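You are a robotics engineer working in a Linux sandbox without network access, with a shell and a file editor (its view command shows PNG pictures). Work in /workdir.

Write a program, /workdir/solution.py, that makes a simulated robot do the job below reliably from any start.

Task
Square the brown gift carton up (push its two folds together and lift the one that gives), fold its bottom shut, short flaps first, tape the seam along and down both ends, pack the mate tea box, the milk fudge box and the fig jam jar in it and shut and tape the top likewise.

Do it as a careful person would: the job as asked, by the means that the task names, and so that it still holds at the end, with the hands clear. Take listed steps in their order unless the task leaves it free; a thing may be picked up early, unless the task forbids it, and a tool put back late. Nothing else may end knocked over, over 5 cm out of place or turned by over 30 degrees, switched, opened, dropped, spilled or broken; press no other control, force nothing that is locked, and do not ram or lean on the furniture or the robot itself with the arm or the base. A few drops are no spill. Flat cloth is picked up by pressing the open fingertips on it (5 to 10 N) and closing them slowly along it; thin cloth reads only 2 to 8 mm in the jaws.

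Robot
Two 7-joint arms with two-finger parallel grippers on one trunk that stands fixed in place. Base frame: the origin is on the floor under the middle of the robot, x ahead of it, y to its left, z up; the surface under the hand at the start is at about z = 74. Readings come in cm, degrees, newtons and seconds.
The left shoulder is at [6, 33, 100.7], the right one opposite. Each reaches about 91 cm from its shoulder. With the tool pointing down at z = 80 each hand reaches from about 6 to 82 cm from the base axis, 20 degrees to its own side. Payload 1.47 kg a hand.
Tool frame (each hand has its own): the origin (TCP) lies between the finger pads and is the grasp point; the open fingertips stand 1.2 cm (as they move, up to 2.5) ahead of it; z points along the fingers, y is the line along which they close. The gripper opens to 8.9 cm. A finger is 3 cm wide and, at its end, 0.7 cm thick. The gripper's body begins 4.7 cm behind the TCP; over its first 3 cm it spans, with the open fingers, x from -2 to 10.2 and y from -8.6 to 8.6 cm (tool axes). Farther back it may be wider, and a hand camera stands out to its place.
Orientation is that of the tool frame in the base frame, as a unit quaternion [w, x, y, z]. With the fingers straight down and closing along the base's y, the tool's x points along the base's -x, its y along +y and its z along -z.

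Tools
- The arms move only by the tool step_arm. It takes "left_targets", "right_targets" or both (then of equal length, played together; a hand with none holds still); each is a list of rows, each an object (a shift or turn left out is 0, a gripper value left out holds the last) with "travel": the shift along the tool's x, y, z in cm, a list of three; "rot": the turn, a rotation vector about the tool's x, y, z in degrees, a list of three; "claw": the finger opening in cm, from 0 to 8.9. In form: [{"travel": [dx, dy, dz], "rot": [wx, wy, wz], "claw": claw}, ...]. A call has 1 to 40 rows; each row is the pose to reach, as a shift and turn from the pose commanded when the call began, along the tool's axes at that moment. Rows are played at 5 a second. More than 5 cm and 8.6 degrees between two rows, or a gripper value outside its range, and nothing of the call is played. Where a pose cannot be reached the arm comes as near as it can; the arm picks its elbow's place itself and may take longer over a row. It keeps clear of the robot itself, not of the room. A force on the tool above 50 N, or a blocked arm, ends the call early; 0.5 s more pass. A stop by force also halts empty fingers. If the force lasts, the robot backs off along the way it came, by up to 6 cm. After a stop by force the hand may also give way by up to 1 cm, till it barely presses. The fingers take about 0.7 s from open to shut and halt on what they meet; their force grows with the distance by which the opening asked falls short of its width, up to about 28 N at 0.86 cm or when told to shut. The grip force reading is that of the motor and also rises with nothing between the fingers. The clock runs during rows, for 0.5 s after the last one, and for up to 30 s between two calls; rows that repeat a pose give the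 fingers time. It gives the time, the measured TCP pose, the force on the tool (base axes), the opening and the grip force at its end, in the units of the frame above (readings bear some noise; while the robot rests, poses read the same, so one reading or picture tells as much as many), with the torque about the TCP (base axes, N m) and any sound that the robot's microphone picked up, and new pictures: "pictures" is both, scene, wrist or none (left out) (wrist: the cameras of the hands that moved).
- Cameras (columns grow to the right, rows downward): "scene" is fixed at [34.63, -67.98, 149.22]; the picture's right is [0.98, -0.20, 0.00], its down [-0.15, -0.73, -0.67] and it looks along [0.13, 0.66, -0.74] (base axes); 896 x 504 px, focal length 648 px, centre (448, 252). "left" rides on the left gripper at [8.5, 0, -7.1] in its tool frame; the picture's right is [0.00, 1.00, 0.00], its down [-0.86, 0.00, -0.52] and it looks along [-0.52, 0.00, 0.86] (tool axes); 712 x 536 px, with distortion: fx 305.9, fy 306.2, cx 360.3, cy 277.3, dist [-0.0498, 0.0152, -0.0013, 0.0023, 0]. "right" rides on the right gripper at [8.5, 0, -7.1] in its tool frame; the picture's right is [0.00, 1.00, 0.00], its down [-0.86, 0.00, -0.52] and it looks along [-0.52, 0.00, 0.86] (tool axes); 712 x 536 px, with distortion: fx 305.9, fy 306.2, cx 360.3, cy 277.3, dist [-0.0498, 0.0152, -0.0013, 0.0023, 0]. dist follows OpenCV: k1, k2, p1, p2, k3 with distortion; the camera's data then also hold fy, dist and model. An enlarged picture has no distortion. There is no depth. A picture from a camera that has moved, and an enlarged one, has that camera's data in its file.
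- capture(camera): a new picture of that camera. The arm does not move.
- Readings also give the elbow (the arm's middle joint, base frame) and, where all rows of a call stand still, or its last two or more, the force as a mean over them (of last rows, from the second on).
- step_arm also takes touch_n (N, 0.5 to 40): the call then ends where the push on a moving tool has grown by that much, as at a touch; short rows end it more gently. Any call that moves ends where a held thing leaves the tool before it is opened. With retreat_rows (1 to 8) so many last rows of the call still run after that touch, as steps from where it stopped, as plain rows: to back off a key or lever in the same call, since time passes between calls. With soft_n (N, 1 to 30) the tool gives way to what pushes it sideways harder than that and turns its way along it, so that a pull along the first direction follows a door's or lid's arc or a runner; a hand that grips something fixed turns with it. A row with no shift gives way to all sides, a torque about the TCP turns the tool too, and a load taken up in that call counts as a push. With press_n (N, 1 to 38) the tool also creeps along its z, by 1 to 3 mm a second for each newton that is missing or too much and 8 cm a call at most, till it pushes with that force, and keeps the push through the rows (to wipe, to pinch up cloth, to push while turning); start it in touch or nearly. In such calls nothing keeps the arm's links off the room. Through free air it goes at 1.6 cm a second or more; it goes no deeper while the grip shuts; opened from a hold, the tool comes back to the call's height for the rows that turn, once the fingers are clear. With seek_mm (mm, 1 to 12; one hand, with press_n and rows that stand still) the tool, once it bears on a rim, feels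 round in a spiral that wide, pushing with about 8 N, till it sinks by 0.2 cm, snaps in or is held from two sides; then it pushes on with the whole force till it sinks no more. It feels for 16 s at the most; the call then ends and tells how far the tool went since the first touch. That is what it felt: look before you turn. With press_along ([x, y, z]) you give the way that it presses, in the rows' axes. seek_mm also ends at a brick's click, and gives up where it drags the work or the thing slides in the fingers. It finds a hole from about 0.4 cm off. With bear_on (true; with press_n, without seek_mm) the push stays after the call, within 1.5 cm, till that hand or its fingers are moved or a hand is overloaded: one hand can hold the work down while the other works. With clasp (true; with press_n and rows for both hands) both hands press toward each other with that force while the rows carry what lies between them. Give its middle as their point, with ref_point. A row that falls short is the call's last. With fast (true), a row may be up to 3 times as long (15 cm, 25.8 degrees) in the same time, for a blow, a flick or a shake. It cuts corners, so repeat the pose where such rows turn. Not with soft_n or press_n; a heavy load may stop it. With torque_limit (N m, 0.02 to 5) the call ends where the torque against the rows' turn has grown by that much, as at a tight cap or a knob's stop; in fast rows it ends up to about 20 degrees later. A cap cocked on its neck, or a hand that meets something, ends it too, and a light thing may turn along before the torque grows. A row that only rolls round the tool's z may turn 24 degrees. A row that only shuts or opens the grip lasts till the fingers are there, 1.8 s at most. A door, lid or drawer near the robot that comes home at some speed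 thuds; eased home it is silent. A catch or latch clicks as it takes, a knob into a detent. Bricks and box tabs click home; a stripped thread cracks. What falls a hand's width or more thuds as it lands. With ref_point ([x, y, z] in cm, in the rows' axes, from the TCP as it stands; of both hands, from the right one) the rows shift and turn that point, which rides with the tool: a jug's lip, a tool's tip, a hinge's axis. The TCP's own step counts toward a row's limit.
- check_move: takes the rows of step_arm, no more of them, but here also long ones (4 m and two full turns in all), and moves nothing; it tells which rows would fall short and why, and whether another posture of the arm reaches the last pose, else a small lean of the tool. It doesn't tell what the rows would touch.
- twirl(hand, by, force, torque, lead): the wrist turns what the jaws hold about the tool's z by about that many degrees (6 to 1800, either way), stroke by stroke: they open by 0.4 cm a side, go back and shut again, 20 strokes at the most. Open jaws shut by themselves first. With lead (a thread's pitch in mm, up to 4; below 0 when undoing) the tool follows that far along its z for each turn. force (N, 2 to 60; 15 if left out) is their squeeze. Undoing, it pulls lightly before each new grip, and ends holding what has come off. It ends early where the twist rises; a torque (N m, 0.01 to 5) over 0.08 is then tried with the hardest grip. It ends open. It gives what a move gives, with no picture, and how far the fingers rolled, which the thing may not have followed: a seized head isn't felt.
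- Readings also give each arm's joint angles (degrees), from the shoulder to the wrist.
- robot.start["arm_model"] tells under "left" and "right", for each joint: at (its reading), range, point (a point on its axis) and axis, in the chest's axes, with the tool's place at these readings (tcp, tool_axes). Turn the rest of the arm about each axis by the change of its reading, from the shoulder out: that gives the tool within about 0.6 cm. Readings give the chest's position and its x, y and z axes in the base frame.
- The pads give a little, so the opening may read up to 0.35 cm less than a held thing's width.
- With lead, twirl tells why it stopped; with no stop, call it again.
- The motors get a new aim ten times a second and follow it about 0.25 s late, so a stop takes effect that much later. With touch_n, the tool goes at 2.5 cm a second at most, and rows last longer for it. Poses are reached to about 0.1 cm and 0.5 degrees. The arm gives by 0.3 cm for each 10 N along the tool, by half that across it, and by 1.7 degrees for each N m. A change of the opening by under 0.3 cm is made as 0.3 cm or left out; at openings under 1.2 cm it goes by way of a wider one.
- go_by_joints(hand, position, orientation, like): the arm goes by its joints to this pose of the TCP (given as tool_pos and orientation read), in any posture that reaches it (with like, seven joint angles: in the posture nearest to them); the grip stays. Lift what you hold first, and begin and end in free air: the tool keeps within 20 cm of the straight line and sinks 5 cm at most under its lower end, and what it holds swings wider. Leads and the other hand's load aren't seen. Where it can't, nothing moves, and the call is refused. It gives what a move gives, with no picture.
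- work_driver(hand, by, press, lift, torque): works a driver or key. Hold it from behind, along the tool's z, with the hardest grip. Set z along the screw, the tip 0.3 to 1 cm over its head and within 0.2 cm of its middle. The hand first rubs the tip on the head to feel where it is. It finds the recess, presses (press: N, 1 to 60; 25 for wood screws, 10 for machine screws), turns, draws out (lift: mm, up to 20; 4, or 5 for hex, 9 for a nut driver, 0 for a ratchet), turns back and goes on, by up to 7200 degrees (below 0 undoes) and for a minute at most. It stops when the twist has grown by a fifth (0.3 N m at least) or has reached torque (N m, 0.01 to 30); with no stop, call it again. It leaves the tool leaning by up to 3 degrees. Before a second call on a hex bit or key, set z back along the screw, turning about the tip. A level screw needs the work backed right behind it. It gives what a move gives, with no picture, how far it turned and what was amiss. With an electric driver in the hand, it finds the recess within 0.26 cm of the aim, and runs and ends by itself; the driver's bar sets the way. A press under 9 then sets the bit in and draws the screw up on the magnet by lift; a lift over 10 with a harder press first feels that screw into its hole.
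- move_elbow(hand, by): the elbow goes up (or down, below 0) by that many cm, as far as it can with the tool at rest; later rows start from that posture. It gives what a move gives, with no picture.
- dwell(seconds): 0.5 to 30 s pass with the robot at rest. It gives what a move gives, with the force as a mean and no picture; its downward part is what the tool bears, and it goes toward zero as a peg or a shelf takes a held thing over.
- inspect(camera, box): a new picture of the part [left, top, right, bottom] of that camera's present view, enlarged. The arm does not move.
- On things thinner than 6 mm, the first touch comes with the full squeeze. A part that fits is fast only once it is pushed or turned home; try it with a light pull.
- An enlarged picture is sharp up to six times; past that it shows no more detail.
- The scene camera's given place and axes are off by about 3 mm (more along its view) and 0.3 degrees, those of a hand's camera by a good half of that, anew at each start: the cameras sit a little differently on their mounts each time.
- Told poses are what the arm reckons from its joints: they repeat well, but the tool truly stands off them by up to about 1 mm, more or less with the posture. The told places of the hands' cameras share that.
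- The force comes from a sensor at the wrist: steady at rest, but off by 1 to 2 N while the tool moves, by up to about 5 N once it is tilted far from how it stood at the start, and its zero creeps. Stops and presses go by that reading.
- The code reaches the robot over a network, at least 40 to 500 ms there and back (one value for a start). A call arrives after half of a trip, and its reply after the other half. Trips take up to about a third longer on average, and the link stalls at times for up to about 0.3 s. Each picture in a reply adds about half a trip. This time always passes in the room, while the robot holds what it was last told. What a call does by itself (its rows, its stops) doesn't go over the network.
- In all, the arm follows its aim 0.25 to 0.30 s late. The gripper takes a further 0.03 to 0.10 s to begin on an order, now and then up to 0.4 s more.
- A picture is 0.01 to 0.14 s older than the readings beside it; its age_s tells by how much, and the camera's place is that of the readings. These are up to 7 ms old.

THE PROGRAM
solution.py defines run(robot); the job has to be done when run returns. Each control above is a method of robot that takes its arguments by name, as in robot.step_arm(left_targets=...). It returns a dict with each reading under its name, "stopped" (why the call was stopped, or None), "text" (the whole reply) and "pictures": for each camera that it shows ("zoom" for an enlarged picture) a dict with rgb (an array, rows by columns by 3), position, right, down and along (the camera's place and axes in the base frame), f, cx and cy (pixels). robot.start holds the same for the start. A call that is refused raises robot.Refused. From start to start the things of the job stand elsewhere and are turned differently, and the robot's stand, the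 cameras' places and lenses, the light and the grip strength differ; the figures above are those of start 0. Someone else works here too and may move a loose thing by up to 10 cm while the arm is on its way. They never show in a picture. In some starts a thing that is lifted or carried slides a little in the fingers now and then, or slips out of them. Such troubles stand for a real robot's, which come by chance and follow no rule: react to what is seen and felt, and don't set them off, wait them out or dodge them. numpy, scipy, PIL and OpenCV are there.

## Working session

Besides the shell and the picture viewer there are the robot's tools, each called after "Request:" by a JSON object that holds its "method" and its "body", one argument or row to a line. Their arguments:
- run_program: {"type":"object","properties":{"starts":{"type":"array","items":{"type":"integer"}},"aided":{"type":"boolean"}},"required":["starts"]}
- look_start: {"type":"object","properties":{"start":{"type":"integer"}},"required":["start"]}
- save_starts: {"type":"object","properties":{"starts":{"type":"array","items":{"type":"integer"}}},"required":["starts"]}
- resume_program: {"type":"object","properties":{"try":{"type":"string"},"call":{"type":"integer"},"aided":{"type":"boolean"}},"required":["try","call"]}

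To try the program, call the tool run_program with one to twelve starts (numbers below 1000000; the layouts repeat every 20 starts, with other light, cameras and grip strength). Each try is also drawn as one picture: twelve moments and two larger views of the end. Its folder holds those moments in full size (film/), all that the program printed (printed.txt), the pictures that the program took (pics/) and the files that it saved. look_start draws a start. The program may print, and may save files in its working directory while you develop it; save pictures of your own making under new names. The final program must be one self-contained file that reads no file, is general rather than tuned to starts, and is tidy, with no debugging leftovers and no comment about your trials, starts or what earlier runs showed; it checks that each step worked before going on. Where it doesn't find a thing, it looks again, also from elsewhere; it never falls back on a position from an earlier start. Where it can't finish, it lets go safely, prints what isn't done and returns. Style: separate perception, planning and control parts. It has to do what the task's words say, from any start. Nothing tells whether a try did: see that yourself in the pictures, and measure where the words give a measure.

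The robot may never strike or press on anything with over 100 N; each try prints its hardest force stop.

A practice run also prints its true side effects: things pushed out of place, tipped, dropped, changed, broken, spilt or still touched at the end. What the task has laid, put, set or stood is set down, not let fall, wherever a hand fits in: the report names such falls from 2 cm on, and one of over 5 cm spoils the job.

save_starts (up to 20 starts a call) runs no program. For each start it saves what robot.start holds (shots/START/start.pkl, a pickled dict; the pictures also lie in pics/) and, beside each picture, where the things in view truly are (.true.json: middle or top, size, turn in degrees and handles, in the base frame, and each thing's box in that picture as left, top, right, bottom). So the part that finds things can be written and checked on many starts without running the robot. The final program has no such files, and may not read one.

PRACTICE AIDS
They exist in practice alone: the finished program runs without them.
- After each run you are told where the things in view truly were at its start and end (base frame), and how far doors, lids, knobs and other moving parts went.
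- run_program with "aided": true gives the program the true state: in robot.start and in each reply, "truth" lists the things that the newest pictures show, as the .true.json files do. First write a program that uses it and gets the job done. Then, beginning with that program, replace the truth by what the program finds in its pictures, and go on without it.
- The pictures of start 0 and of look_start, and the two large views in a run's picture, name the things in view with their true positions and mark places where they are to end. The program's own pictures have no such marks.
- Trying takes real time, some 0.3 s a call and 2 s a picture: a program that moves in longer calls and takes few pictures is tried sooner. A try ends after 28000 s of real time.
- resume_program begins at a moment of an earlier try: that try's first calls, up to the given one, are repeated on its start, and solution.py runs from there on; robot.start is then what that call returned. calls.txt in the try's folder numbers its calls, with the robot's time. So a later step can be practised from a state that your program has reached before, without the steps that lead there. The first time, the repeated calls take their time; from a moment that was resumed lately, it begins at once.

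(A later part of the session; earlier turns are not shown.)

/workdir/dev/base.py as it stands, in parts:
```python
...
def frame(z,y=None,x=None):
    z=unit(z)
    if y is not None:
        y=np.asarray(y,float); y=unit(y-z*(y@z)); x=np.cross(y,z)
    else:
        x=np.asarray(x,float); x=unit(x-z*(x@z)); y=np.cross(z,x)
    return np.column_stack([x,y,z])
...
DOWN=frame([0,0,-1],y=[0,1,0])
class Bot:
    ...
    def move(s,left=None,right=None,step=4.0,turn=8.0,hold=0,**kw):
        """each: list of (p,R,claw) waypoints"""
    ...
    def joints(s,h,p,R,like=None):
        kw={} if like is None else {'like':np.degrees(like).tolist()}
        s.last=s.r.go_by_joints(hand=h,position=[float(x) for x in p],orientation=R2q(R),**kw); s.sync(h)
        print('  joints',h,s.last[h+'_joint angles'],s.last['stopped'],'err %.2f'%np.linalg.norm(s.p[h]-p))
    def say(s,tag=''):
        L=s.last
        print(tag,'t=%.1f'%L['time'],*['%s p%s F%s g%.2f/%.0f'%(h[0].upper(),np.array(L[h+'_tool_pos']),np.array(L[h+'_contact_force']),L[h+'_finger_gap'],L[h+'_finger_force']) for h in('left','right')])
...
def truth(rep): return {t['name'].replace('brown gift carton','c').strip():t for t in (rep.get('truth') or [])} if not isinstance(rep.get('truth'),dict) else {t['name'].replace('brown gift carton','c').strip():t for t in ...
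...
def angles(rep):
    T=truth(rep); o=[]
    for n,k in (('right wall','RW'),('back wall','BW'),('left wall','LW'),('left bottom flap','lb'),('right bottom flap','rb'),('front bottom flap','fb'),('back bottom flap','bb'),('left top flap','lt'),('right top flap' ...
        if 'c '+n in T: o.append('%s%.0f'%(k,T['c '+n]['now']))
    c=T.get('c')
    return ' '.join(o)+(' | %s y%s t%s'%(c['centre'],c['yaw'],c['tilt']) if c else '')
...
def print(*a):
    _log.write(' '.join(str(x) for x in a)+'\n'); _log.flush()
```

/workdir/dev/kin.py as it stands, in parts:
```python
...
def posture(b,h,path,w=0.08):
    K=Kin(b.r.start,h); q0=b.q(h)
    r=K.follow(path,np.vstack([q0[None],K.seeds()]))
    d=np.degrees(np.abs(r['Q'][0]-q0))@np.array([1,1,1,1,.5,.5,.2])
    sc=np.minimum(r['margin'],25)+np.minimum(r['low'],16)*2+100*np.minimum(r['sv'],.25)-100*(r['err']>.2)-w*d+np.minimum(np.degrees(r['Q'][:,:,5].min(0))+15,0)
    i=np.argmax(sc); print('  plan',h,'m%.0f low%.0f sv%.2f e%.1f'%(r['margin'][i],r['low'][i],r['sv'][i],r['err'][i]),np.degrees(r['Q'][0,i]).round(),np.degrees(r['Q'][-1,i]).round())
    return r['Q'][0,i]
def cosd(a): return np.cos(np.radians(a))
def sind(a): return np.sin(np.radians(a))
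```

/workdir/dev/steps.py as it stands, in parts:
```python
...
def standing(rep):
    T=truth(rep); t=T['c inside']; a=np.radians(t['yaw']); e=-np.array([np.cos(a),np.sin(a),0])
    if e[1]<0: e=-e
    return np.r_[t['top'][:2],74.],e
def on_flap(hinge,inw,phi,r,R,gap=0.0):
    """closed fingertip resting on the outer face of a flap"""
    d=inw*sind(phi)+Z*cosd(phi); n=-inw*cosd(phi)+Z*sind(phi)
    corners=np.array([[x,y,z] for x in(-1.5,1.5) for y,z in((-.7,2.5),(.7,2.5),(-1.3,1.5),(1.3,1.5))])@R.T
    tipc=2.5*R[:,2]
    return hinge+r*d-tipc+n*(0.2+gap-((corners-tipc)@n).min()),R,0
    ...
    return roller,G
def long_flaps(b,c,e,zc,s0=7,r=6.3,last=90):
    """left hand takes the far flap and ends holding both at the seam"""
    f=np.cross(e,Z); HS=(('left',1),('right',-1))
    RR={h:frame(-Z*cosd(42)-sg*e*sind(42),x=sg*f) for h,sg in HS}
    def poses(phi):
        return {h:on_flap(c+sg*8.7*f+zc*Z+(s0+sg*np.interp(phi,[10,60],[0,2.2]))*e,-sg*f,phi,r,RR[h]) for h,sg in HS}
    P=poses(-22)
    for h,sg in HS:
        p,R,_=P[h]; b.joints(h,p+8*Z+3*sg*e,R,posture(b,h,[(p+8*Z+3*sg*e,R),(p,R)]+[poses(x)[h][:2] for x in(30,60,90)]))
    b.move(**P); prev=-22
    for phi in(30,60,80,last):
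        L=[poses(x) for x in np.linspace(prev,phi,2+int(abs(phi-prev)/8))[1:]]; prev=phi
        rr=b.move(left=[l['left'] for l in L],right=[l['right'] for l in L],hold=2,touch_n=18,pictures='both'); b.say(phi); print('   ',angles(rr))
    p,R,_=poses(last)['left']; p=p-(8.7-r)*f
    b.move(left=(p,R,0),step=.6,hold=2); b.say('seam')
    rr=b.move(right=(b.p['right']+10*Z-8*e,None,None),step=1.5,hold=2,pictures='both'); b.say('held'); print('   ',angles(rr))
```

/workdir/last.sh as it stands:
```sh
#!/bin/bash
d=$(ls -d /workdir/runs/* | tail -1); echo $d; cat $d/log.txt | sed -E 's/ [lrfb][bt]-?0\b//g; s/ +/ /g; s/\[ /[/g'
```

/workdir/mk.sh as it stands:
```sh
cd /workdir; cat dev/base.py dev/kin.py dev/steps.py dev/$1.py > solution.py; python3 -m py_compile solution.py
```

View /workdir/v/a.png

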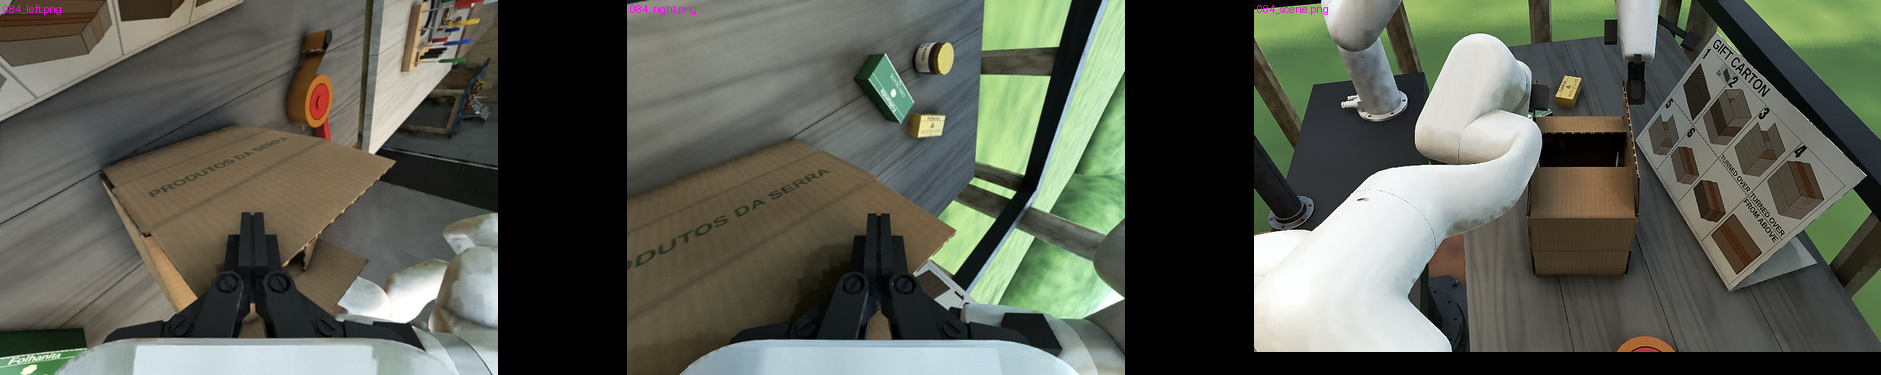

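```bash
cd /workdir
cat > dev/e8.py <<'E'
def run(robot):
    b=Bot(robot)
    c,e=standing(robot.start); zc=18.65; r=6.3
    HS=(('left',1),('right',-1))
    def poses(phi):
        o={}
        for h,sg in HS:
            t=np.interp(phi,[0,90,120,150],[55,35,35,25]); R=frame(-Z*cosd(t)-sg*e*sind(t),x=-sg*e)
            o[h]=on_flap(c+sg*12.15*e+(zc-.4)*Z,-sg*e,phi,r,R)
        return o
    P=poses(-25); b.move(**{h:[(P[h][0]+8*Z,P[h][1],0),P[h]] for h in P}); prev=-25
    for phi,wait in [(103,0),(30,0),(103,5),(30,0),(103,30),(30,0),(103,0),(30,0),(103,0),(30,0),(103,0),(30,0)]:
        L=[poses(x) for x in np.linspace(prev,phi,2+int(abs(phi-prev)/8))[1:]]; prev=phi
        rr=b.move(left=[l['left'] for l in L],right=[l['right'] for l in L],hold=2,pictures='wrist'); b.say(phi); print('   ',angles(rr))
        if wait: b.last=robot.dwell(seconds=wait); b.say('waited')
E
sh mk.sh e8
```

```text
(no output)
```

Request:
{"method": "resume_program", "body": {
  "try": "012_start0",
  "call": 37,
  "aided": true
}}

```text
start 0: the program ran to its end; ended at 154 s after 15 calls; force stops 0; side effects: none; picture: runs/017_start0/film.png
truly, at the start (base frame, cm): brown gift carton middle [47.9, -6.2, 74.2], turned -110.0 degrees; mate tea box middle [42.2, 16.9, 76.0], turned -154.0 degrees; brown gift carton inside top [43.7, -4.7, 82.8], turned -110.0 degrees; milk fudge box middle [54.4, 27.5, 75.5], turned 64.0 degrees; fig jam jar middle [41.1, 29.4, 77.0], turned -80.0 degrees; brown gift carton back bottom flap middle [33.4, -19.1, 75.2], turned to 0.0 degrees (shut 90.0, open 0.0); brown gift carton back wall middle [42.2, -22.2, 75.2], turned to 178.0 degrees (shut 90.0, open 0.0); brown gift carton right bottom flap middle [32.6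, -22.5, 74.5], turned to -0.0 degrees (shut 90.0, open 0.0); brown gift carton front bottom flap middle [39.1, -3.1, 74.2], turned to 0.0 degrees (shut 90.0, open 0.0); brown gift carton right wall middle [41.0, -25.6, 74.5], turned to 2.0 degrees (shut 90.0, open 0.0); brown gift carton left bottom flap middle [40.7, 0.1, 74.9], turned to 0.0 degrees (shut 90.0, open 0.0); brown gift carton left wall middle [49.1, -2.9, 74.9], turned to 2.0 degrees (shut 90.0, open 0.0); brown gift carton back top flap middle [51.0, -25.4, 75.2], turned to 0.0 degrees (shut 90.0, open 0.0); brown gift carton right top flap middle [49.5, -28.6, 74.5], turned to -0.0 degrees (shut 90.0, open 0.0); brown gift carton front top flap middle [56.8, -9.4, 74.2], turned to 0.0 degrees (shut 90.0, open 0.0); brown gift carton left top flap middle [57.6, -6.0, 74.9], turned to 0.0 degrees (shut 90.0, open 0.0)
truly, at the end (base frame, cm): brown gift carton middle [38.2, -12.2, 87.6], turned -110.0 degrees; mate tea box middle [42.2, 16.9, 76.0], turned -154.0 degrees; brown gift carton inside top [46.4, -15.2, 92.1], turned -110.0 degrees; milk fudge box middle [54.4, 27.5, 75.5], turned 64.0 degrees; fig jam jar middle [41.1, 29.4, 77.0], turned -80.0 degrees; brown gift carton right bottom flap middle [43.5, -23.4, 94.4], turned to 61.0 degrees (shut 90.0, open 0.0); brown gift carton left bottom flap middle [49.1, -7.5, 94.5], turned to 60.4 degrees (shut 90.0, open 0.0); brown gift carton right wall middle [42.1, -26.9, 87.6], turned to 88.1 degrees (shut 90.0, open 0.0); brown gift carton left wall middle [50.5, -4.0, 87.6], turned to 88.1 degrees (shut 90.0, open 0.0); brown gift carton front bottom flap middle [38.2, -12.2, 97.0], turned to 0.1 degrees (shut 90.0, open 0.0); brown gift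 carton back bottom flap middle [54.3, -18.7, 97.0], turned to 0.0 degrees (shut 90.0, open 0.0); brown gift carton back wall middle [54.3, -18.7, 87.6], turned to 91.9 degrees (shut 90.0, open 0.0); brown gift carton right top flap middle [42.1, -26.9, 78.7], turned to -0.0 degrees (shut 90.0, open 0.0); brown gift carton left top flap middle [50.5, -4.0, 78.7], turned to -0.0 degrees (shut 90.0, open 0.0); brown gift carton back top flap middle [54.3, -18.7, 78.3], turned to 0.3 degrees (shut 90.0, open 0.0); brown gift carton front top flap middle [38.3, -12.3, 78.3], turned to 1.5 degrees (shut 90.0, open 0.0)
truly, parts that move: brown gift carton back bottom flap turns from 90 (shut) to 0 (open) degrees: 0 at the start, 0 to 0 on the way, 0 at the end; brown gift carton back wall turns from 90 (shut) to 0 (open) degrees: 178 at the start, 90.7 to 178 on the way, 91.9 at the end; brown gift carton right bottom flap turns from 90 (shut) to 0 (open) degrees: -0 at the start, -0 to 102.2 on the way, 61 at the end; brown gift carton front bottom flap turns from 90 (shut) to 0 (open) degrees: 0 at the start, 0 to 0.1 on the way, 0.1 at the end; brown gift carton right wall turns from 90 (shut) to 0 (open) degrees: 2 at the start, 2 to 89.3 on the way, 88.1 at the end; brown gift carton left bottom flap turns from 90 (shut) to 0 (open) degrees: 0 at the start, 0 to 101.4 on the way, 60.4 at the end; brown gift carton left wall turns from 90 (shut) to 0 (open) degrees: 2 at the start, 2 to 89.3 on the way, 88.1 at the end; brown gift carton back top flap turns from 90 (shut) to 0 (open) degrees: 0 at the start, 0 to 0.7 on the way, 0.3 at the end
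```

```bash
cd /workdir && ./last.sh | cut -c1-130 | sed 's/RW.*LW[0-9]*//; s/fb0.*//'
```

```text
/workdir/runs/017_start0
103 t=84.0 L p[48.76 -8.89 94.57] F[1.8 0.8 3.5] g0.00/22 R p[43.91 -22.23 94.35] F[0.5 -1. 4.3] g0.00/22
  lb98 rb101 bt1 | [38.4, -12.3, 87.6] y-110.0 t90
30 t=87.0 L p[50.17 -4.98 99.68] F[0.8 0. -0.4] g0.00/23 R p[42.41 -26.19 99.54] F[0.1 -0.4 0.1] g0.00/23
  lb50 rb52 ft1 | [38.4, -12.3, 87.6] y-110.0 t90
103 t=90.1 L p[48.79 -8.87 94.38] F[1. 0.8 3.2] g0.00/22 R p[43.9 -22.26 94.33] F[-0.1 -1.4 4.1] g0.00/22
  lb100 rb102 ft1 bt1 | [38.4, -12.3, 87.6] y-110.0 t90
waited t=95.8 L p[48.78 -8.87 94.38] F[1.1 0.9 3.2] g0.00/22 R p[43.9 -22.26 94.31] F[0. -1.4 3.7] g0.00/22
30 t=98.8 L p[50.15 -4.95 99.66] F[0.8 -0.1 -0.2] g0.00/23 R p[42.44 -26.15 99.56] F[0.3 -0.3 0. ] g0.00/23
  lb59 rb60 ft1 | [38.3, -12.2, 87.6] y-110.0 t90
103 t=101.8 L p[48.76 -8.86 94.3 ] F[1.2 0.8 2.9] g0.00/22 R p[43.89 -22.25 94.27] F[-0.1 -1. 3.5] g0.00/22
  lb101 rb102 ft1 | [38.3, -12.2, 87.6] y-110.0 t90
waited t=132.5 L p[48.76 -8.87 94.3 ] F[1.3 0.6 3.1] g0.00/22 R p[43.89 -22.24 94.26] F[0. -0.7 3.3] g0.00/22
30 t=135.6 L p[50.12 -4.96 99.7 ] F[0.9 0.1 -0.1] g0.00/23 R p[42.47 -26.15 99.58] F[0.3 -0.3 -0.3] g0.00/22
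  lb60 rb61 ft1 | [38.3, -12.2, 87.6] y-110.0 t90
103 t=138.7 L p[48.73 -8.87 94.29] F[1.6 0.7 2.8] g0.00/22 R p[43.86 -22.24 94.23] F[0.4 -1. 3. ] g0.00/22
  lb101 rb102 ft1 | [38.3, -12.2, 87.6] y-110.0 t90
30 t=141.8 L p[50.13 -4.94 99.67] F[0.9 0. -0.1] g0.00/22 R p[42.42 -26.15 99.58] F[0.4 -0.4 -0.3] g0.00/23
  lb60 rb61 ft1 | [38.3, -12.2, 87.6] y-110.0 t90
103 t=144.9 L p[48.75 -8.86 94.29] F[0.6 1.1 3.1] g0.00/22 R p[43.92 -22.26 94.24] F[1.6 -0.5 2.6] g0.00/22
  lb101 rb102 ft1 | [38.3, -12.2, 87.6] y-110.0 t90
30 t=148.0 L p[50.15 -4.95 99.67] F[0.9 -0.1 -0.2] g0.00/23 R p[42.45 -26.19 99.59] F[0.2 -0.5 -0.4] g0.00/22
  lb60 rb61 ft1 | [38.3, -12.2, 87.6] y-110.0 t90
103 t=151.1 L p[48.79 -8.84 94.33] F[0.6 0.9 3.1] g0.00/23 R p[43.89 -22.27 94.27] F[0.2 -1. 3.2] g0.00/22
  lb101 rb102 ft1 bt1 | [38.3, -12.3, 87.6] y-110.0 t90
30 t=154.2 L p[50.15 -4.92 99.67] F[0.8 -0.2 -0.1] g0.00/23 R p[42.44 -26.15 99.53] F[0.1 -0.5 -0.2] g0.00/22
  lb60 rb61 ft2 | [38.2, -12.2, 87.6] y-110.0 t90
```

```bash
cd /workdir
python3 - <<'E'
s=open('dev/steps.py').read()
s=s[:s.index('def long_flaps')]
s+='''def long_flaps(b,c,e,zc,hold_s=9):
    f=np.cross(e,Z); top=c+zc*Z
    def st(tag,**kw):
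        r=b.move(pictures='both',**kw); b.say(tag); print('   ',angles(r),(r['stopped'] or '')[:40]); return r
    RH=frame(-Z*cosd(25)-f*sind(25),x=-f); pH=top-2*f+(0.63-0.22-0.35)*Z-1.2*RH[:,2]
    RL=frame(-Z*cosd(42)-e*sind(42),x=-f); RR=frame(-Z*cosd(35)+e*sind(35),x=-f)
    near=lambda phi,gap=0:on_flap(top-8.7*f+4*e,f,phi,np.interp(phi,[0,45,90],[7.2,5.8,6]),RL,gap)
    far=lambda phi,gap=0:on_flap(top+8.7*f-1.5*e,-f,phi,np.interp(phi,[0,45,90],[7.2,5.8,7]),RR,gap)
    arc=lambda fn,a,z:[fn(x) for x in np.linspace(a,z,2+int(abs(z-a)/8))[1:]]
    p=near(-15)[0]; b.joints('left',p+6*Z+6*e,RL,posture(b,'left',[(p+6*Z+6*e,RL)]+[near(x)[:2] for x in(-15,30,60,90)]))
    b.joints('right',pH+13*Z,RH,posture(b,'right',[(pH+13*Z,RH),(pH,RH),(pH+13*Z,RH),(far(-15)[0]+5*Z,RR)]+[far(x)[:2] for x in(-15,30,60,90)]))
    b.move(right=(pH+5*Z,RH,8.9),left=near(-15))
    st('shorts',right=(pH,RH,8.9),step=1,hold=2,touch_n=20)
    st('near25',left=arc(near,-15,25),hold=2,touch_n=15)
    st('near55',left=arc(near,25,55),hold=2,touch_n=15)
    st('out',right=[(pH+2*Z+2*f,RH,8.9),(pH+12*Z+3*f,RH,8.9)],step=1.5)
    st('near90',left=arc(near,55,90)+[near(90,-.5)],hold=2,touch_n=20)
    b.move(right=[(far(-15)[0]+6*Z,RR,0),far(-15)])
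    st('far25',right=arc(far,-15,25),hold=2,touch_n=15)
    st('far55',right=arc(far,25,55),hold=2,touch_n=15)
    st('far90',right=arc(far,55,90)+[far(90,-.3)],hold=2,touch_n=20)
    st('seam',right=(far(90,-.3)[0]-1.7*f,RR,0),step=.5,hold=2,touch_n=20)
    ph=on_flap(top-8.7*f+hold_s*e,f,90,8.7,RL,-.4)[0]
    st('swap',left=[(b.p['left']+2*Z,RL,0),(ph+2*Z,RL,0),(ph,RL,0)],step=1,hold=2)
    st('held',right=[(b.p['right']+3*Z,RR,0),(b.p['right']+12*Z-12*e,RR,0)],step=1.5,hold=2)
'''
open('dev/steps.py','w').write(s)
E
sh mk.sh e7
```

```text
(no output)
```

Request:
{"method": "resume_program", "body": {
  "try": "014_start0",
  "call": 53,
  "aided": true
}}

```text
start 0: the program ran to its end; ended at 175 s after 19 calls; force stops 0; side effects: none; picture: runs/018_start0/film.png
truly, at the start (base frame, cm): brown gift carton middle [47.9, -6.2, 74.2], turned -110.0 degrees; mate tea box middle [42.2, 16.9, 76.0], turned -154.0 degrees; brown gift carton inside top [43.7, -4.7, 82.8], turned -110.0 degrees; milk fudge box middle [54.4, 27.5, 75.5], turned 64.0 degrees; fig jam jar middle [41.1, 29.4, 77.0], turned -80.0 degrees; brown gift carton back bottom flap middle [33.4, -19.1, 75.2], turned to 0.0 degrees (shut 90.0, open 0.0); brown gift carton back wall middle [42.2, -22.2, 75.2], turned to 178.0 degrees (shut 90.0, open 0.0); brown gift carton right bottom flap middle [32.6, -22.5, 74.5], turned to -0.0 degrees (shut 90.0, open 0.0); brown gift carton front bottom flap middle [39.1, -3.1, 74.2], turned to 0.0 degrees (shut 90.0, open 0.0); brown gift carton right wall middle [41.0, -25.6, 74.5], turned to 2.0 degrees (shut 90.0, open 0.0); brown gift carton left bottom flap middle [40.7, 0.1, 74.9], turned to 0.0 degrees (shut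 90.0, open 0.0); brown gift carton left wall middle [49.1, -2.9, 74.9], turned to 2.0 degrees (shut 90.0, open 0.0); brown gift carton back top flap middle [51.0, -25.4, 75.2], turned to 0.0 degrees (shut 90.0, open 0.0); brown gift carton right top flap middle [49.5, -28.6, 74.5], turned to -0.0 degrees (shut 90.0, open 0.0); brown gift carton front top flap middle [56.8, -9.4, 74.2], turned to 0.0 degrees (shut 90.0, open 0.0); brown gift carton left top flap middle [57.6, -6.0, 74.9], turned to 0.0 degrees (shut 90.0, open 0.0)
truly, at the end (base frame, cm): brown gift carton middle [44.6, -14.8, 87.6], turned -132.0 degrees; mate tea box middle [42.2, 16.9, 76.0], turned -154.0 degrees; brown gift carton inside top [51.0, -20.6, 92.1], turned -132.0 degrees; milk fudge box middle [54.4, 27.5, 75.5], turned 64.0 degrees; fig jam jar middle [41.1, 29.4, 77.0], turned -80.0 degrees; brown gift carton front bottom flap middle [44.5, -14.7, 97.0], turned to -1.4 degrees (shut 90.0, open 0.0); brown gift carton left bottom flap middle [56.6, -14.6, 93.9], turned to 68.0 degrees (shut 90.0, open 0.0); brown gift carton left wall middle [59.2, -11.6, 87.6], turned to 90.0 degrees (shut 90.0, open 0.0); brown gift carton right bottom flap middle [45.5, -26.6, 93.9], turned to 69.2 degrees (shut 90.0, open 0.0); brown gift carton back bottom flap middle [57.5, -26.5, 97.0], turned to 0.0 degrees (shut 90.0, open 0.0); brown gift carton right wall middle [42.8, -29.6, 87.6], turned to 90.0 degrees (shut 90.0, open 0.0); brown gift carton left top flap middle [59.2, -11.6, 78.7], turned to -0.0 degrees (shut 90.0, open 0.0); brown gift carton front top flap middle [44.6, -14.8, 78.3], turned to -0.4 degrees (shut 90.0, open 0.0); brown gift carton back wall middle [57.5, -26.5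, 87.6], turned to 90.0 degrees (shut 90.0, open 0.0); brown gift carton back top flap middle [57.4, -26.4, 78.3], turned to 0.8 degrees (shut 90.0, open 0.0); brown gift carton right top flap middle [42.8, -29.6, 78.7], turned to -0.0 degrees (shut 90.0, open 0.0)
truly, parts that move: brown gift carton back bottom flap turns from 90 (shut) to 0 (open) degrees: 0 at the start, 0 to 0 on the way, 0 at the end; brown gift carton back wall turns from 90 (shut) to 0 (open) degrees: 178 at the start, 87.9 to 178 on the way, 90 at the end; brown gift carton right bottom flap turns from 90 (shut) to 0 (open) degrees: -0 at the start, -0 to 92.6 on the way, 69.2 at the end; brown gift carton front bottom flap turns from 90 (shut) to 0 (open) degrees: 0 at the start, -1.6 to 6.2 on the way, -1.4 at the end; brown gift carton right wall turns from 90 (shut) to 0 (open) degrees: 2 at the start, 2 to 92.1 on the way, 90 at the end; brown gift carton left bottom flap turns from 90 (shut) to 0 (open) degrees: 0 at the start, 0 to 92.7 on the way, 68 at the end; brown gift carton left wall turns from 90 (shut) to 0 (open) degrees: 2 at the start, 2 to 92.1 on the way, 90 at the end; brown gift carton back top flap turns from 90 (shut) to 0 (open) degrees: 0 at the start, 0 to 2.9 on the way, 0.8 at the end
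```

```bash
cd /workdir && ./last.sh | cut -c1-200; ls runs/018*/pics | grep scene.png | tr '\n' ' '; tail -1 runs/018*/calls.txt
```

```text
/workdir/runs/018_start0
 RW88 BW92 LW88 lb68 rb69 ft1 | [38.2, -12.3, 87.6] y-110.0 t90
[46.4 -15.3 74. ] [0.34 0.94 -0. ]
 plan left m26 low37 sv0.38 e0.0 [-61. 55. 112. 123. -18. 57. -142.] [-32. 55. 83. 111. -22. 44. -149.]
 joints left [-59.8, 57.5, 112.1, 123.1, -20.5, 58.0, -140.2] None err 0.09
 plan right m38 low33 sv0.33 e0.0 [133. -55. -76. 90. -29. 108. -102.] [94. -78. -74. 140. -61. 57. -107.]
 joints right [132.8, -53.6, -77.0, 90.1, -28.1, 107.6, -102.9] None err 0.09
shorts t=143.4 L p[36.57 -5.7 100.87] F[0.6 0.1 0. ] g0.00/23 R p[45.06 -14.74 93.9 ] F[0.2 0. 2.5] g8.87/0
 RW88 BW92 LW88 lb93 rb93 ft1 | [38.2, -12.3, 87.6] y-110.0 t90 
near25 t=146.5 L p[41.21 -7.35 100.98] F[-1. 0.7 0.9] g0.00/22 R p[45.08 -14.74 93.92] F[1.2 -0.4 2.1] g8.87/0
 RW92 BW88 LW92 lb93 rb92 fb6 bt2 | [39.9, -12.7, 87.6] y-116.0 t90 
near55 t=149.0 L p[43.78 -8.38 98.96] F[-3.2 2.2 2.7] g0.00/22 R p[45.13 -14.75 93.9 ] F[2.2 -1.7 1.9] g8.87/0
 RW92 BW88 LW92 lb93 rb92 fb6 ft-1 bt2 | [42.3, -13.3, 87.6] y-123.0 t90 
out t=152.3 L p[43.89 -8.36 98.9 ] F[0.6 0. -0.1] g0.00/23 R p[47.82 -15.8 105.8 ] F[-0.2 -0.5 -0.4] g8.87/0
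 RW90 BW90 LW90 lb68 rb69 fb1 ft-1 bt2 | [43.5, -13.6, 87.6] y-123.0 t90 
near90 t=155.4 L p[46.09 -9.1 95.43] F[1. 2.7 13.5] g0.00/23 R p[47.78 -15.78 105.82] F[-0.1 -0.3 -0.4] g8.87/0
 RW90 BW90 LW90 lb68 rb69 fb1 ft-3 bt3 | [45.1, -14.2, 87.6] y-124.0 t90 
far25 t=160.8 L p[46.1 -9.07 95.38] F[1.4 3.2 13. ] g0.00/22 R p[52.42 -20.57 101.26] F[0.1 0. -0.6] g0.00/23
 RW90 BW90 LW90 lb68 rb69 fb1 ft-3 bt3 | [45.1, -14.2, 87.6] y-124.0 t90 
far55 t=163.3 L p[46.1 -9.06 95.38] F[1.3 3.2 12.5] g0.00/23 R p[49.65 -19.55 99.34] F[0.4 -0.1 -0.4] g0.00/23
 RW90 BW90 LW90 lb68 rb69 fb1 ft-3 bt3 | [45.1, -14.2, 87.6] y-124.0 t90 
far90 t=166.6 L p[46.06 -9.1 95.36] F[0.7 2.3 12.1] g0.00/23 R p[47.01 -18.5 95.12] F[2. 3.1 1.7] g0.00/23
 RW90 BW90 LW90 lb68 rb73 fb1 ft-3 bt2 | [45.0, -14.3, 87.6] y-124.0 t90 
seam t=168.5 L p[45.8 -9.1 94.98] F[-1.5 2.7 7.1] g0.00/23 R p[45.37 -18.04 94.98] F[3. -1.1 -0.8] g0.00/23
 RW92 BW88 LW92 lb68 rb69 fb-1 ft-2 bt1 | [44.3, -14.8, 87.6] y-127.0 t90 
swap t=171.5 L p[50.07 -5.32 94.69] F[0.9 0.1 -0.3] g0.00/23 R p[45.34 -18.02 94.99] F[0.1 -0.4 -0.5] g0.00/22
 RW90 BW90 LW90 lb68 rb69 fb-2 bt1 | [44.6, -14.8, 87.6] y-132.0 t90 
held t=175.0 L p[50.08 -5.33 94.7 ] F[1. -0.1 -0.4] g0.00/23 R p[41.29 -29.34 107. ] F[0. 0. -0.3] g0.00/23
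 RW90 BW90 LW90 lb68 rb69 fb-1 bt1 | [44.6, -14.8, 87.6] y-132.0 t90 
 RW90 BW90 LW90 lb68 rb69 fb-1 bt1 | [44.6, -14.8, 87.6] y-132.0 t90
077_scene.png 082_scene.png 083_scene.png 084_scene.png 085_scene.png 086_scene.png 088_scene.png 089_scene.png 090_scene.png 091_scene.png 092_scene.png 093_scene.png 094_scene.png 72 175.2 s capture
```

```bash
cd /workdir && python3 - <<'E'
s=open('dev/steps.py').read()
s=s[:s.index('def long_flaps')]
s+='''def low_tip(R):
    """offset from the TCP to the middle of the closed fingertip's lowest edge"""
    return 2.5*R[:,2]+0.7*R[:,1]*(-1 if R[2,1]>0 else 1)
def long_flaps(b,c,e,zc,hold_s=9.5):
    f=np.cross(e,Z); top=c+zc*Z
    def st(tag,**kw):
        r=b.move(pictures='both',**kw); b.say(tag); print('   ',angles(r),(r['stopped'] or '')[:40]); return r
    RH=frame(-Z*cosd(25)-f*sind(25),x=-f); pH=top-1.5*f+(0.63-0.22-0.35)*Z-1.2*RH[:,2]
    RL=frame(-Z*cosd(35)-e*sind(35),x=-f); RR=frame(-Z*cosd(30)+e*sind(30),x=-f)
    def edge(sg,s,R): return lambda phi,dz=-.45,df=0:(top+s*e+sg*f*(8.7-8.45*sind(phi)+df)+Z*(8.45*cosd(phi)+.18*sind(phi)+dz)-low_tip(R),R,0)
    near=edge(-1,hold_s,RL); far=edge(1,-5,RR)
    arc=lambda fn,a,z:[fn(x) for x in np.linspace(a,z,2+int(abs(z-a)/6))[1:]]
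    p=near(0,6)[0]; b.joints('left',p+4*e,RL,posture(b,'left',[(p+4*e,RL)]+[near(x)[:2] for x in(0,30,60,90)]))
    b.joints('right',pH+13*Z,RH,posture(b,'right',[(pH+13*Z,RH),(pH,RH),(pH+13*Z,RH),far(0,5)[:2]]+[far(x)[:2] for x in(0,30,60,90)]))
    b.move(right=(pH+5*Z,RH,8.9),left=near(0,1))
    st('shorts',right=(pH,RH,8.9),step=1,hold=2,touch_n=20)
    st('edge',left=near(0),step=.3,hold=2)
    st('near15',left=arc(near,0,15),hold=2)
    r=st('near42',left=arc(near,15,42),hold=2)
    if truth(r)['c front bottom flap']['now']<25: return
    st('out',right=[(pH+2*Z+1*f,RH,8.9),(pH+12*Z+3*f,RH,8.9)],step=1.5)
    st('near90',left=arc(near,42,90),hold=2,touch_n=20)
    st('back',left=near(90,-.45,2.3),step=.5,hold=2)
    b.move(right=[far(0,5),far(0,1)])
    st('edge',right=far(0),step=.3,hold=2)
    st('far42',right=arc(far,0,42),hold=2)
    st('far90',right=arc(far,42,90),hold=2,touch_n=20)
    st('swap',left=[near(90,1.5,2.3),near(90,1.5,-.25),near(90,-.45,-.25)],step=.7,hold=2)
    st('held',right=[(b.p['right']+3*Z,RR,0),(b.p['right']+12*Z-12*e,RR,0)],step=1.5,hold=2)
'''
open('dev/steps.py','w').write(s)
E
sh mk.sh e7
```

```text
(no output)
```

Request:
{"method": "resume_program", "body": {
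  "try": "014_start0",
  "call": 53,
  "aided": true
}}

```text
start 0: the program ran to its end; ended at 174 s after 20 calls; force stops 0; side effects: gift carton left bottom is still touched; picture: runs/019_start0/film.png
truly, at the start (base frame, cm): brown gift carton middle [47.9, -6.2, 74.2], turned -110.0 degrees; mate tea box middle [42.2, 16.9, 76.0], turned -154.0 degrees; brown gift carton inside top [43.7, -4.7, 82.8], turned -110.0 degrees; milk fudge box middle [54.4, 27.5, 75.5], turned 64.0 degrees; fig jam jar middle [41.1, 29.4, 77.0], turned -80.0 degrees; brown gift carton back bottom flap middle [33.4, -19.1, 75.2], turned to 0.0 degrees (shut 90.0, open 0.0); brown gift carton back wall middle [42.2, -22.2, 75.2], turned to 178.0 degrees (shut 90.0, open 0.0); brown gift carton right bottom flap middle [32.6, -22.5, 74.5], turned to -0.0 degrees (shut 90.0, open 0.0); brown gift carton front bottom flap middle [39.1, -3.1, 74.2], turned to 0.0 degrees (shut 90.0, open 0.0); brown gift carton right wall middle [41.0, -25.6, 74.5], turned to 2.0 degrees (shut 90.0, open 0.0); brown gift carton left bottom flap middle [40.7, 0.1, 74.9], turned to 0.0 degrees (shut 90.0, open 0.0); brown gift carton left wall middle [49.1, -2.9, 74.9], turned to 2.0 degrees (shut 90.0, open 0.0); brown gift carton back top flap middle [51.0, -25.4, 75.2], turned to 0.0 degrees (shut 90.0, open 0.0); brown gift carton right top flap middle [49.5, -28.6, 74.5], turned to -0.0 degrees (shut 90.0, open 0.0); brown gift carton front top flap middle [56.8, -9.4, 74.2], turned to 0.0 degrees (shut 90.0, open 0.0); brown gift carton left top flap middle [57.6, -6.0, 74.9], turned to 0.0 degrees (shut 90.0, open 0.0)
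truly, at the end (base frame, cm): brown gift carton middle [33.7, -4.1, 87.6], turned -142.0 degrees; brown gift carton inside top [39.1, -10.9, 92.1], turned -142.0 degrees; milk fudge box middle [54.4, 27.5, 75.5], turned 64.0 degrees; fig jam jar middle [41.1, 29.4, 77.0], turned -80.0 degrees; brown gift carton left bottom flap middle [45.6, -5.9, 92.6], turned to 86.7 degrees (shut 90.0, open 0.0); brown gift carton left wall middle [48.9, -3.1, 87.6], turned to 92.1 degrees (shut 90.0, open 0.0); brown gift carton back bottom flap middle [44.9, -17.2, 97.0], turned to 1.5 degrees (shut 90.0, open 0.0); brown gift carton front bottom flap middle [35.8, -6.8, 95.3], turned to 53.0 degrees (shut 90.0, open 0.0); brown gift carton back wall middle [45.0, -17.3, 87.6], turned to 87.9 degrees (shut 90.0, open 0.0); brown gift carton left top flap middle [48.9, -3.1, 78.7], turned to -0.0 degrees (shut 90.0, open 0.0); brown gift carton right bottom flap middle [33.1, -15.5, 92.4], turned to 88.9 degrees (shut 90.0, open 0.0); brown gift carton back top flap middle [45.0, -17.4, 78.3], turned to -0.6 degrees (shut 90.0, open 0.0); brown gift carton front top flap middle [33.8, -4.2, 78.3], turned to 1.8 degrees (shut 90.0, open 0.0); brown gift carton right wall middle [29.8, -18.3, 87.6], turned to 92.1 degrees (shut 90.0, open 0.0); brown gift carton right top flap middle [29.8, -18.3, 78.7], turned to -0.0 degrees (shut 90.0, open 0.0); leaflet middle [78.5, -12.9, 87.3], turned -83.0 degrees
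truly, parts that move: brown gift carton back bottom flap turns from 90 (shut) to 0 (open) degrees: 0 at the start, -0.2 to 8.4 on the way, 1.5 at the end; brown gift carton back wall turns from 90 (shut) to 0 (open) degrees: 178 at the start, 87.9 to 178 on the way, 87.9 at the end; brown gift carton right bottom flap turns from 90 (shut) to 0 (open) degrees: -0 at the start, -0 to 92.5 on the way, 88.9 at the end; brown gift carton front bottom flap turns from 90 (shut) to 0 (open) degrees: 0 at the start, 0 to 90.3 on the way, 53 at the end; brown gift carton right wall turns from 90 (shut) to 0 (open) degrees: 2 at the start, 2 to 92.1 on the way, 92.1 at the end; brown gift carton left bottom flap turns from 90 (shut) to 0 (open) degrees: 0 at the start, 0 to 93.1 on the way, 86.7 at the end; brown gift carton left wall turns from 90 (shut) to 0 (open) degrees: 2 at the start, 2 to 92.1 on the way, 92.1 at the end; brown gift carton back top flap turns from 90 (shut) to 0 (open) degrees: 0 at the start, -1 to 2.7 on the way, -0.6 at the end
```

```bash
cd /workdir && ./last.sh | cut -c1-200; ls runs/019*/pics | grep scene.png | tr '\n' ' '; tail -1 runs/019*/calls.txt
```

```text
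/workdir/runs/019_start0
 RW88 BW92 LW88 lb68 rb69 ft1 | [38.2, -12.3, 87.6] y-110.0 t90
[46.4 -15.3 74. ] [0.34 0.94 -0. ]
 plan left m29 low39 sv0.36 e0.0 [-53. 52. 109. 108. -22. 70. -141.] [-32. 57. 84. 104. -30. 54. -146.]
 joints left [-53.1, 53.2, 109.8, 108.5, -23.0, 70.1, -140.3] None err 0.07
 plan right m38 low33 sv0.33 e0.0 [134. -55. -77. 89. -29. 108. -103.] [90. -78. -70. 143. -59. 63. -107.]
 joints right [133.4, -53.7, -77.4, 89.0, -28.5, 108.0, -103.6] None err 0.05
shorts t=142.5 L p[41.72 -2.65 104.6 ] F[0.7 0.2 -0.2] g0.00/23 R p[45.37 -14.97 93.9 ] F[-0.3 -0.3 2.7] g8.87/0
 RW88 BW92 LW88 lb93 rb92 ft2 | [38.2, -12.3, 87.6] y-110.0 t90 
edge t=144.6 L p[41.77 -2.68 103.49] F[0.3 0.5 5.9] g0.00/23 R p[45.37 -14.97 93.9 ] F[-0.1 -0.4 2.5] g8.87/0
 RW88 BW92 LW88 lb93 rb92 fb1 ft2 | [38.2, -12.3, 87.6] y-110.0 t90 
near15 t=146.2 L p[43.72 -3.41 103.23] F[-1.5 2.4 7.4] g0.00/23 R p[45.39 -14.98 93.89] F[1. -0.7 1.5] g8.87/0
 RW88 BW92 LW88 lb93 rb92 fb12 bt2 | [38.5, -12.4, 87.6] y-110.0 t90 
near42 t=148.3 L p[47.12 -4.6 101.57] F[1.1 0.2 7.7] g0.00/23 R p[45.35 -14.95 93.9 ] F[-1.4 0.3 1.9] g8.87/0
 RW88 BW92 LW88 lb93 rb92 fb39 ft-1 bt3 | [38.6, -12.4, 87.6] y-110.0 t90 
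out t=150.8 L p[47.1 -4.62 101.51] F[1. 0.6 7.1] g0.00/22 R p[48.22 -15.97 105.84] F[0.3 -0.3 -0.1] g8.87/0
 RW88 BW92 LW88 lb88 rb84 fb40 bt2 | [38.5, -12.4, 87.6] y-110.0 t90 
near90 t=154.7 L p[49.72 -5.55 95.11] F[1.3 0.3 4.8] g0.00/23 R p[48.23 -15.99 105.79] F[0.2 -0.3 -0.1] g8.87/0
 RW88 BW92 LW88 lb90 rb90 fb90 ft2 | [38.1, -12.3, 87.6] y-110.0 t90 
back t=156.8 L p[47.7 -4.83 95.15] F[3.3 -0.2 5.7] g0.00/22 R p[48.23 -15.99 105.79] F[0.2 -0.5 -0.2] g8.87/0
 RW88 BW92 LW88 lb90 rb90 fb90 ft11 | [36.3, -11.6, 87.4] y-110.0 t88 
edge t=160.7 L p[47.69 -4.83 95.14] F[3.1 -0.2 5.7] g0.00/23 R p[52.6 -23.55 103.14] F[0.3 0. -0.3] g0.00/23
 RW88 BW92 LW88 lb90 rb90 fb90 ft11 | [36.3, -11.6, 87.4] y-110.0 t88 
far42 t=163.4 L p[47.41 -4.84 95.06] F[-1.4 1.4 5.3] g0.00/22 R p[47.38 -21.74 101.23] F[3.4 -2.4 2.3] g0.00/22
 RW92 BW88 LW92 lb90 rb90 fb90 bb8 ft2 | [34.4, -8.3, 87.6] y-126.0 t90 
far90 t=167.3 L p[47.52 -4.79 95.04] F[0.6 1.4 4.8] g0.00/24 R p[44.72 -20.72 95.77] F[0.9 -1.5 16.1] g0.00/23
 RW92 BW88 LW92 lb90 rb90 fb90 bb2 ft2 bt-1 | [33.7, -4.4, 87.6] y-140.0 t90 
swap t=170.3 L p[49.86 -5.73 94.85] F[1.3 -0.4 1.1] g0.00/22 R p[44.71 -20.71 95.74] F[0.7 -1.4 15.6] g0.00/23
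 RW92 BW88 LW92 lb88 rb89 fb53 bb2 ft3 bt-1 | [33.7, -4.4, 87.6] y-140.0 t90 
held t=173.8 L p[49.86 -5.73 94.86] F[0.7 -0.5 2. ] g0.00/22 R p[40.57 -31.95 106.92] F[-0.2 -0.4 -0.5] g0.00/23
 RW92 BW88 LW92 lb87 rb89 fb53 bb2 ft2 bt-1 | [33.7, -4.1, 87.6] y-142.0 t90 
 RW92 BW88 LW92 lb87 rb89 fb53 bb2 ft2 bt-1 | [33.7, -4.1, 87.6] y-142.0 t90
077_scene.png 082_scene.png 083_scene.png 084_scene.png 085_scene.png 086_scene.png 087_scene.png 088_scene.png 090_scene.png 091_scene.png 092_scene.png 093_scene.png 094_scene.png 095_scene.png 73 174.0 s capture
```

```bash
cd /workdir
python3 - <<'E'
s=open('dev/steps.py').read()
s=s.replace("""    st('back',left=near(90,-.45,2.3),step=.5,hold=2)
""","""    face=lambda phi,dz=-.4:(top+hold_s*e-f*(8.7-7.2*sind(phi)+.18*cosd(phi)+1.5)+Z*(7.2*cosd(phi)+.18*sind(phi)+dz)-low_tip(RL),RL,0)
    b.move(left=near(90),hold=8)
    st('up',left=arc(near,90,45)+[near(45,.6),face(45,1.5)])
    st('again',left=[face(45,0)]+arc(face,45,90),hold=2)
""")
s=s.replace("left=[near(90,1.5,2.3),near(90,1.5,-.25),near(90,-.45,-.25)]","left=[face(90,1.5),near(90,1.5,-.25),near(90,-.45,-.25)]")
open('dev/steps.py','w').write(s)
E
sh mk.sh e7
```

```text
(no output)
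```

Request:
{"method": "resume_program", "body": {
  "try": "014_start0",
  "call": 53,
  "aided": true
}}

```text
start 0: the program ran to its end; ended at 180 s after 22 calls; force stops 0; side effects: gift carton back bottom is still touched; gift carton front bottom is still touched; picture: runs/020_start0/film.png
truly, at the start (base frame, cm): brown gift carton middle [47.9, -6.2, 74.2], turned -110.0 degrees; mate tea box middle [42.2, 16.9, 76.0], turned -154.0 degrees; brown gift carton inside top [43.7, -4.7, 82.8], turned -110.0 degrees; milk fudge box middle [54.4, 27.5, 75.5], turned 64.0 degrees; fig jam jar middle [41.1, 29.4, 77.0], turned -80.0 degrees; brown gift carton back bottom flap middle [33.4, -19.1, 75.2], turned to 0.0 degrees (shut 90.0, open 0.0); brown gift carton back wall middle [42.2, -22.2, 75.2], turned to 178.0 degrees (shut 90.0, open 0.0); brown gift carton right bottom flap middle [32.6, -22.5, 74.5], turned to -0.0 degrees (shut 90.0, open 0.0); brown gift carton front bottom flap middle [39.1, -3.1, 74.2], turned to 0.0 degrees (shut 90.0, open 0.0); brown gift carton right wall middle [41.0, -25.6, 74.5], turned to 2.0 degrees (shut 90.0, open 0.0); brown gift carton left bottom flap middle [40.7, 0.1, 74.9], turned to 0.0 degrees (shut 90.0, open 0.0); brown gift carton left wall middle [49.1, -2.9, 74.9], turned to 2.0 degrees (shut 90.0, open 0.0); brown gift carton back top flap middle [51.0, -25.4, 75.2], turned to 0.0 degrees (shut 90.0, open 0.0); brown gift carton right top flap middle [49.5, -28.6, 74.5], turned to -0.0 degrees (shut 90.0, open 0.0); brown gift carton front top flap middle [56.8, -9.4, 74.2], turned to 0.0 degrees (shut 90.0, open 0.0); brown gift carton left top flap middle [57.6, -6.0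, 74.9], turned to 0.0 degrees (shut 90.0, open 0.0)
truly, at the end (base frame, cm): brown gift carton middle [38.4, -12.4, 87.6], turned -110.0 degrees; mate tea box middle [42.2, 16.9, 76.0], turned -154.0 degrees; brown gift carton inside top [46.6, -15.4, 92.1], turned -110.0 degrees; milk fudge box middle [54.4, 27.5, 75.5], turned 64.0 degrees; fig jam jar middle [41.1, 29.4, 77.0], turned -80.0 degrees; brown gift carton left bottom flap middle [49.1, -8.1, 92.3], turned to 89.7 degrees (shut 90.0, open 0.0); brown gift carton left wall middle [50.7, -4.1, 87.6], turned to 88.3 degrees (shut 90.0, open 0.0); brown gift carton front bottom flap middle [42.5, -13.9, 92.7], turned to 89.8 degrees (shut 90.0, open 0.0); brown gift carton back bottom flap middle [50.6, -17.3, 92.7], turned to 89.8 degrees (shut 90.0, open 0.0); brown gift carton back wall middle [54.6, -18.7, 87.6], turned to 91.7 degrees (shut 90.0, open 0.0); brown gift carton left top flap middle [50.7, -4.1, 78.7], turned to -0.0 degrees (shut 90.0, open 0.0); brown gift carton right bottom flap middle [44.0, -23.0, 92.3], turned to 89.7 degrees (shut 90.0, open 0.0); brown gift carton right wall middle [42.4, -27.1, 87.6], turned to 88.3 degrees (shut 90.0, open 0.0); brown gift carton front top flap middle [38.4, -12.4, 78.3], turned to -0.3 degrees (shut 90.0, open 0.0); brown gift carton back top flap middle [54.4, -18.7, 78.3], turned to 2.5 degrees (shut 90.0, open 0.0); brown gift carton right top flap middle [42.4, -27.1, 78.7], turned to -0.0 degrees (shut 90.0, open 0.0)
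truly, parts that move: brown gift carton back bottom flap turns from 90 (shut) to 0 (open) degrees: 0 at the start, -0.4 to 90.3 on the way, 89.8 at the end; brown gift carton back wall turns from 90 (shut) to 0 (open) degrees: 178 at the start, 91.4 to 178 on the way, 91.7 at the end; brown gift carton right bottom flap turns from 90 (shut) to 0 (open) degrees: -0 at the start, -0 to 92.9 on the way, 89.7 at the end; brown gift carton front bottom flap turns from 90 (shut) to 0 (open) degrees: 0 at the start, 0 to 90.3 on the way, 89.8 at the end; brown gift carton right wall turns from 90 (shut) to 0 (open) degrees: 2 at the start, 2 to 88.6 on the way, 88.3 at the end; brown gift carton left bottom flap turns from 90 (shut) to 0 (open) degrees: 0 at the start, 0 to 93.3 on the way, 89.7 at the end; brown gift carton left wall turns from 90 (shut) to 0 (open) degrees: 2 at the start, 2 to 88.6 on the way, 88.3 at the end; brown gift carton back top flap turns from 90 (shut) to 0 (open) degrees: 0 at the start, -0.1 to 3 on the way, 2.5 at the end
```

```bash
cd /workdir && ./last.sh | cut -c1-200 | tail -n +16; ls runs/020*/pics | grep png | tail -8 | tr '\n' ' '; tail -1 runs/020*/calls.txt
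```

```text
out t=150.9 L p[47.11 -4.64 101.53] F[1.2 0.2 7.2] g0.00/23 R p[48.24 -16.01 105.82] F[0. -0.4 -0.4] g8.87/0
 RW89 BW91 LW89 lb88 rb85 fb40 bt2 | [38.4, -12.4, 87.6] y-110.0 t90 
near90 t=154.8 L p[49.77 -5.62 95.12] F[1.7 -0.3 3.8] g0.00/23 R p[48.24 -16.03 105.78] F[0.1 -0.4 -0.3] g8.87/0
 RW88 BW92 LW88 lb90 rb90 fb90 ft2 | [38.1, -12.3, 87.6] y-110.0 t90 
up t=159.9 L p[45. -3.87 101.76] F[0.7 0.1 -0.3] g0.00/22 R p[48.25 -16.05 105.78] F[0. -0.3 -0.4] g8.87/0
 RW88 BW92 LW88 lb88 rb86 fb49 ft2 | [38.0, -12.3, 87.6] y-110.0 t90 
again t=162.8 L p[47.1 -4.65 95.13] F[0.7 0.2 4.4] g0.00/23 R p[48.23 -16.03 105.79] F[0.1 -0.2 -0.3] g8.87/0
 RW88 BW92 LW88 lb90 rb90 fb90 bt2 | [38.3, -12.4, 87.6] y-110.0 t90 
edge t=166.7 L p[47.09 -4.65 95.13] F[0.9 0.2 4.2] g0.00/22 R p[52.59 -23.62 103.57] F[-0.3 -0.3 6.2] g0.00/23
 RW88 BW92 LW88 lb90 rb90 fb90 ft1 bt2 | [38.3, -12.4, 87.6] y-110.0 t90 
far42 t=169.4 L p[47.07 -4.65 95.13] F[0.6 0.6 4.2] g0.00/22 R p[47.34 -21.7 101.62] F[-1. -1.1 7.8] g0.00/23
 RW88 BW92 LW88 lb90 rb90 fb90 bb40 ft1 bt2 | [38.3, -12.4, 87.6] y-110.0 t90 
far90 t=173.2 L p[47.15 -4.67 95.09] F[2.1 -0.6 3.6] g0.00/23 R p[44.61 -20.67 95.2 ] F[-0.2 2.6 5.8] g0.00/22
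 RW88 BW92 LW88 lb90 rb90 fb90 bb90 bt2 | [38.4, -12.4, 87.6] y-110.0 t90 
swap t=176.5 L p[49.9 -5.7 95.08] F[0.3 1.7 4.4] g0.00/23 R p[44.64 -20.69 95.17] F[-0.6 0.2 5.3] g0.00/23
 RW88 BW92 LW88 lb90 rb90 fb90 bb90 bt2 | [38.4, -12.4, 87.6] y-110.0 t90 
held t=180.0 L p[49.95 -5.7 95.15] F[0.4 1.5 5.1] g0.00/22 R p[40.55 -31.93 106.93] F[-0.3 -0.3 -0.4] g0.00/22
 RW88 BW92 LW88 lb90 rb90 fb90 bb90 bt2 | [38.4, -12.4, 87.6] y-110.0 t90 
 RW88 BW92 LW88 lb90 rb90 fb90 bb90 bt2 | [38.4, -12.4, 87.6] y-110.0 t90
094_right.png 094_scene.png 095_left.png 095_scene.png 096_right.png 096_scene.png 097_scene.png 098_left.png 75 180.2 s capture
```

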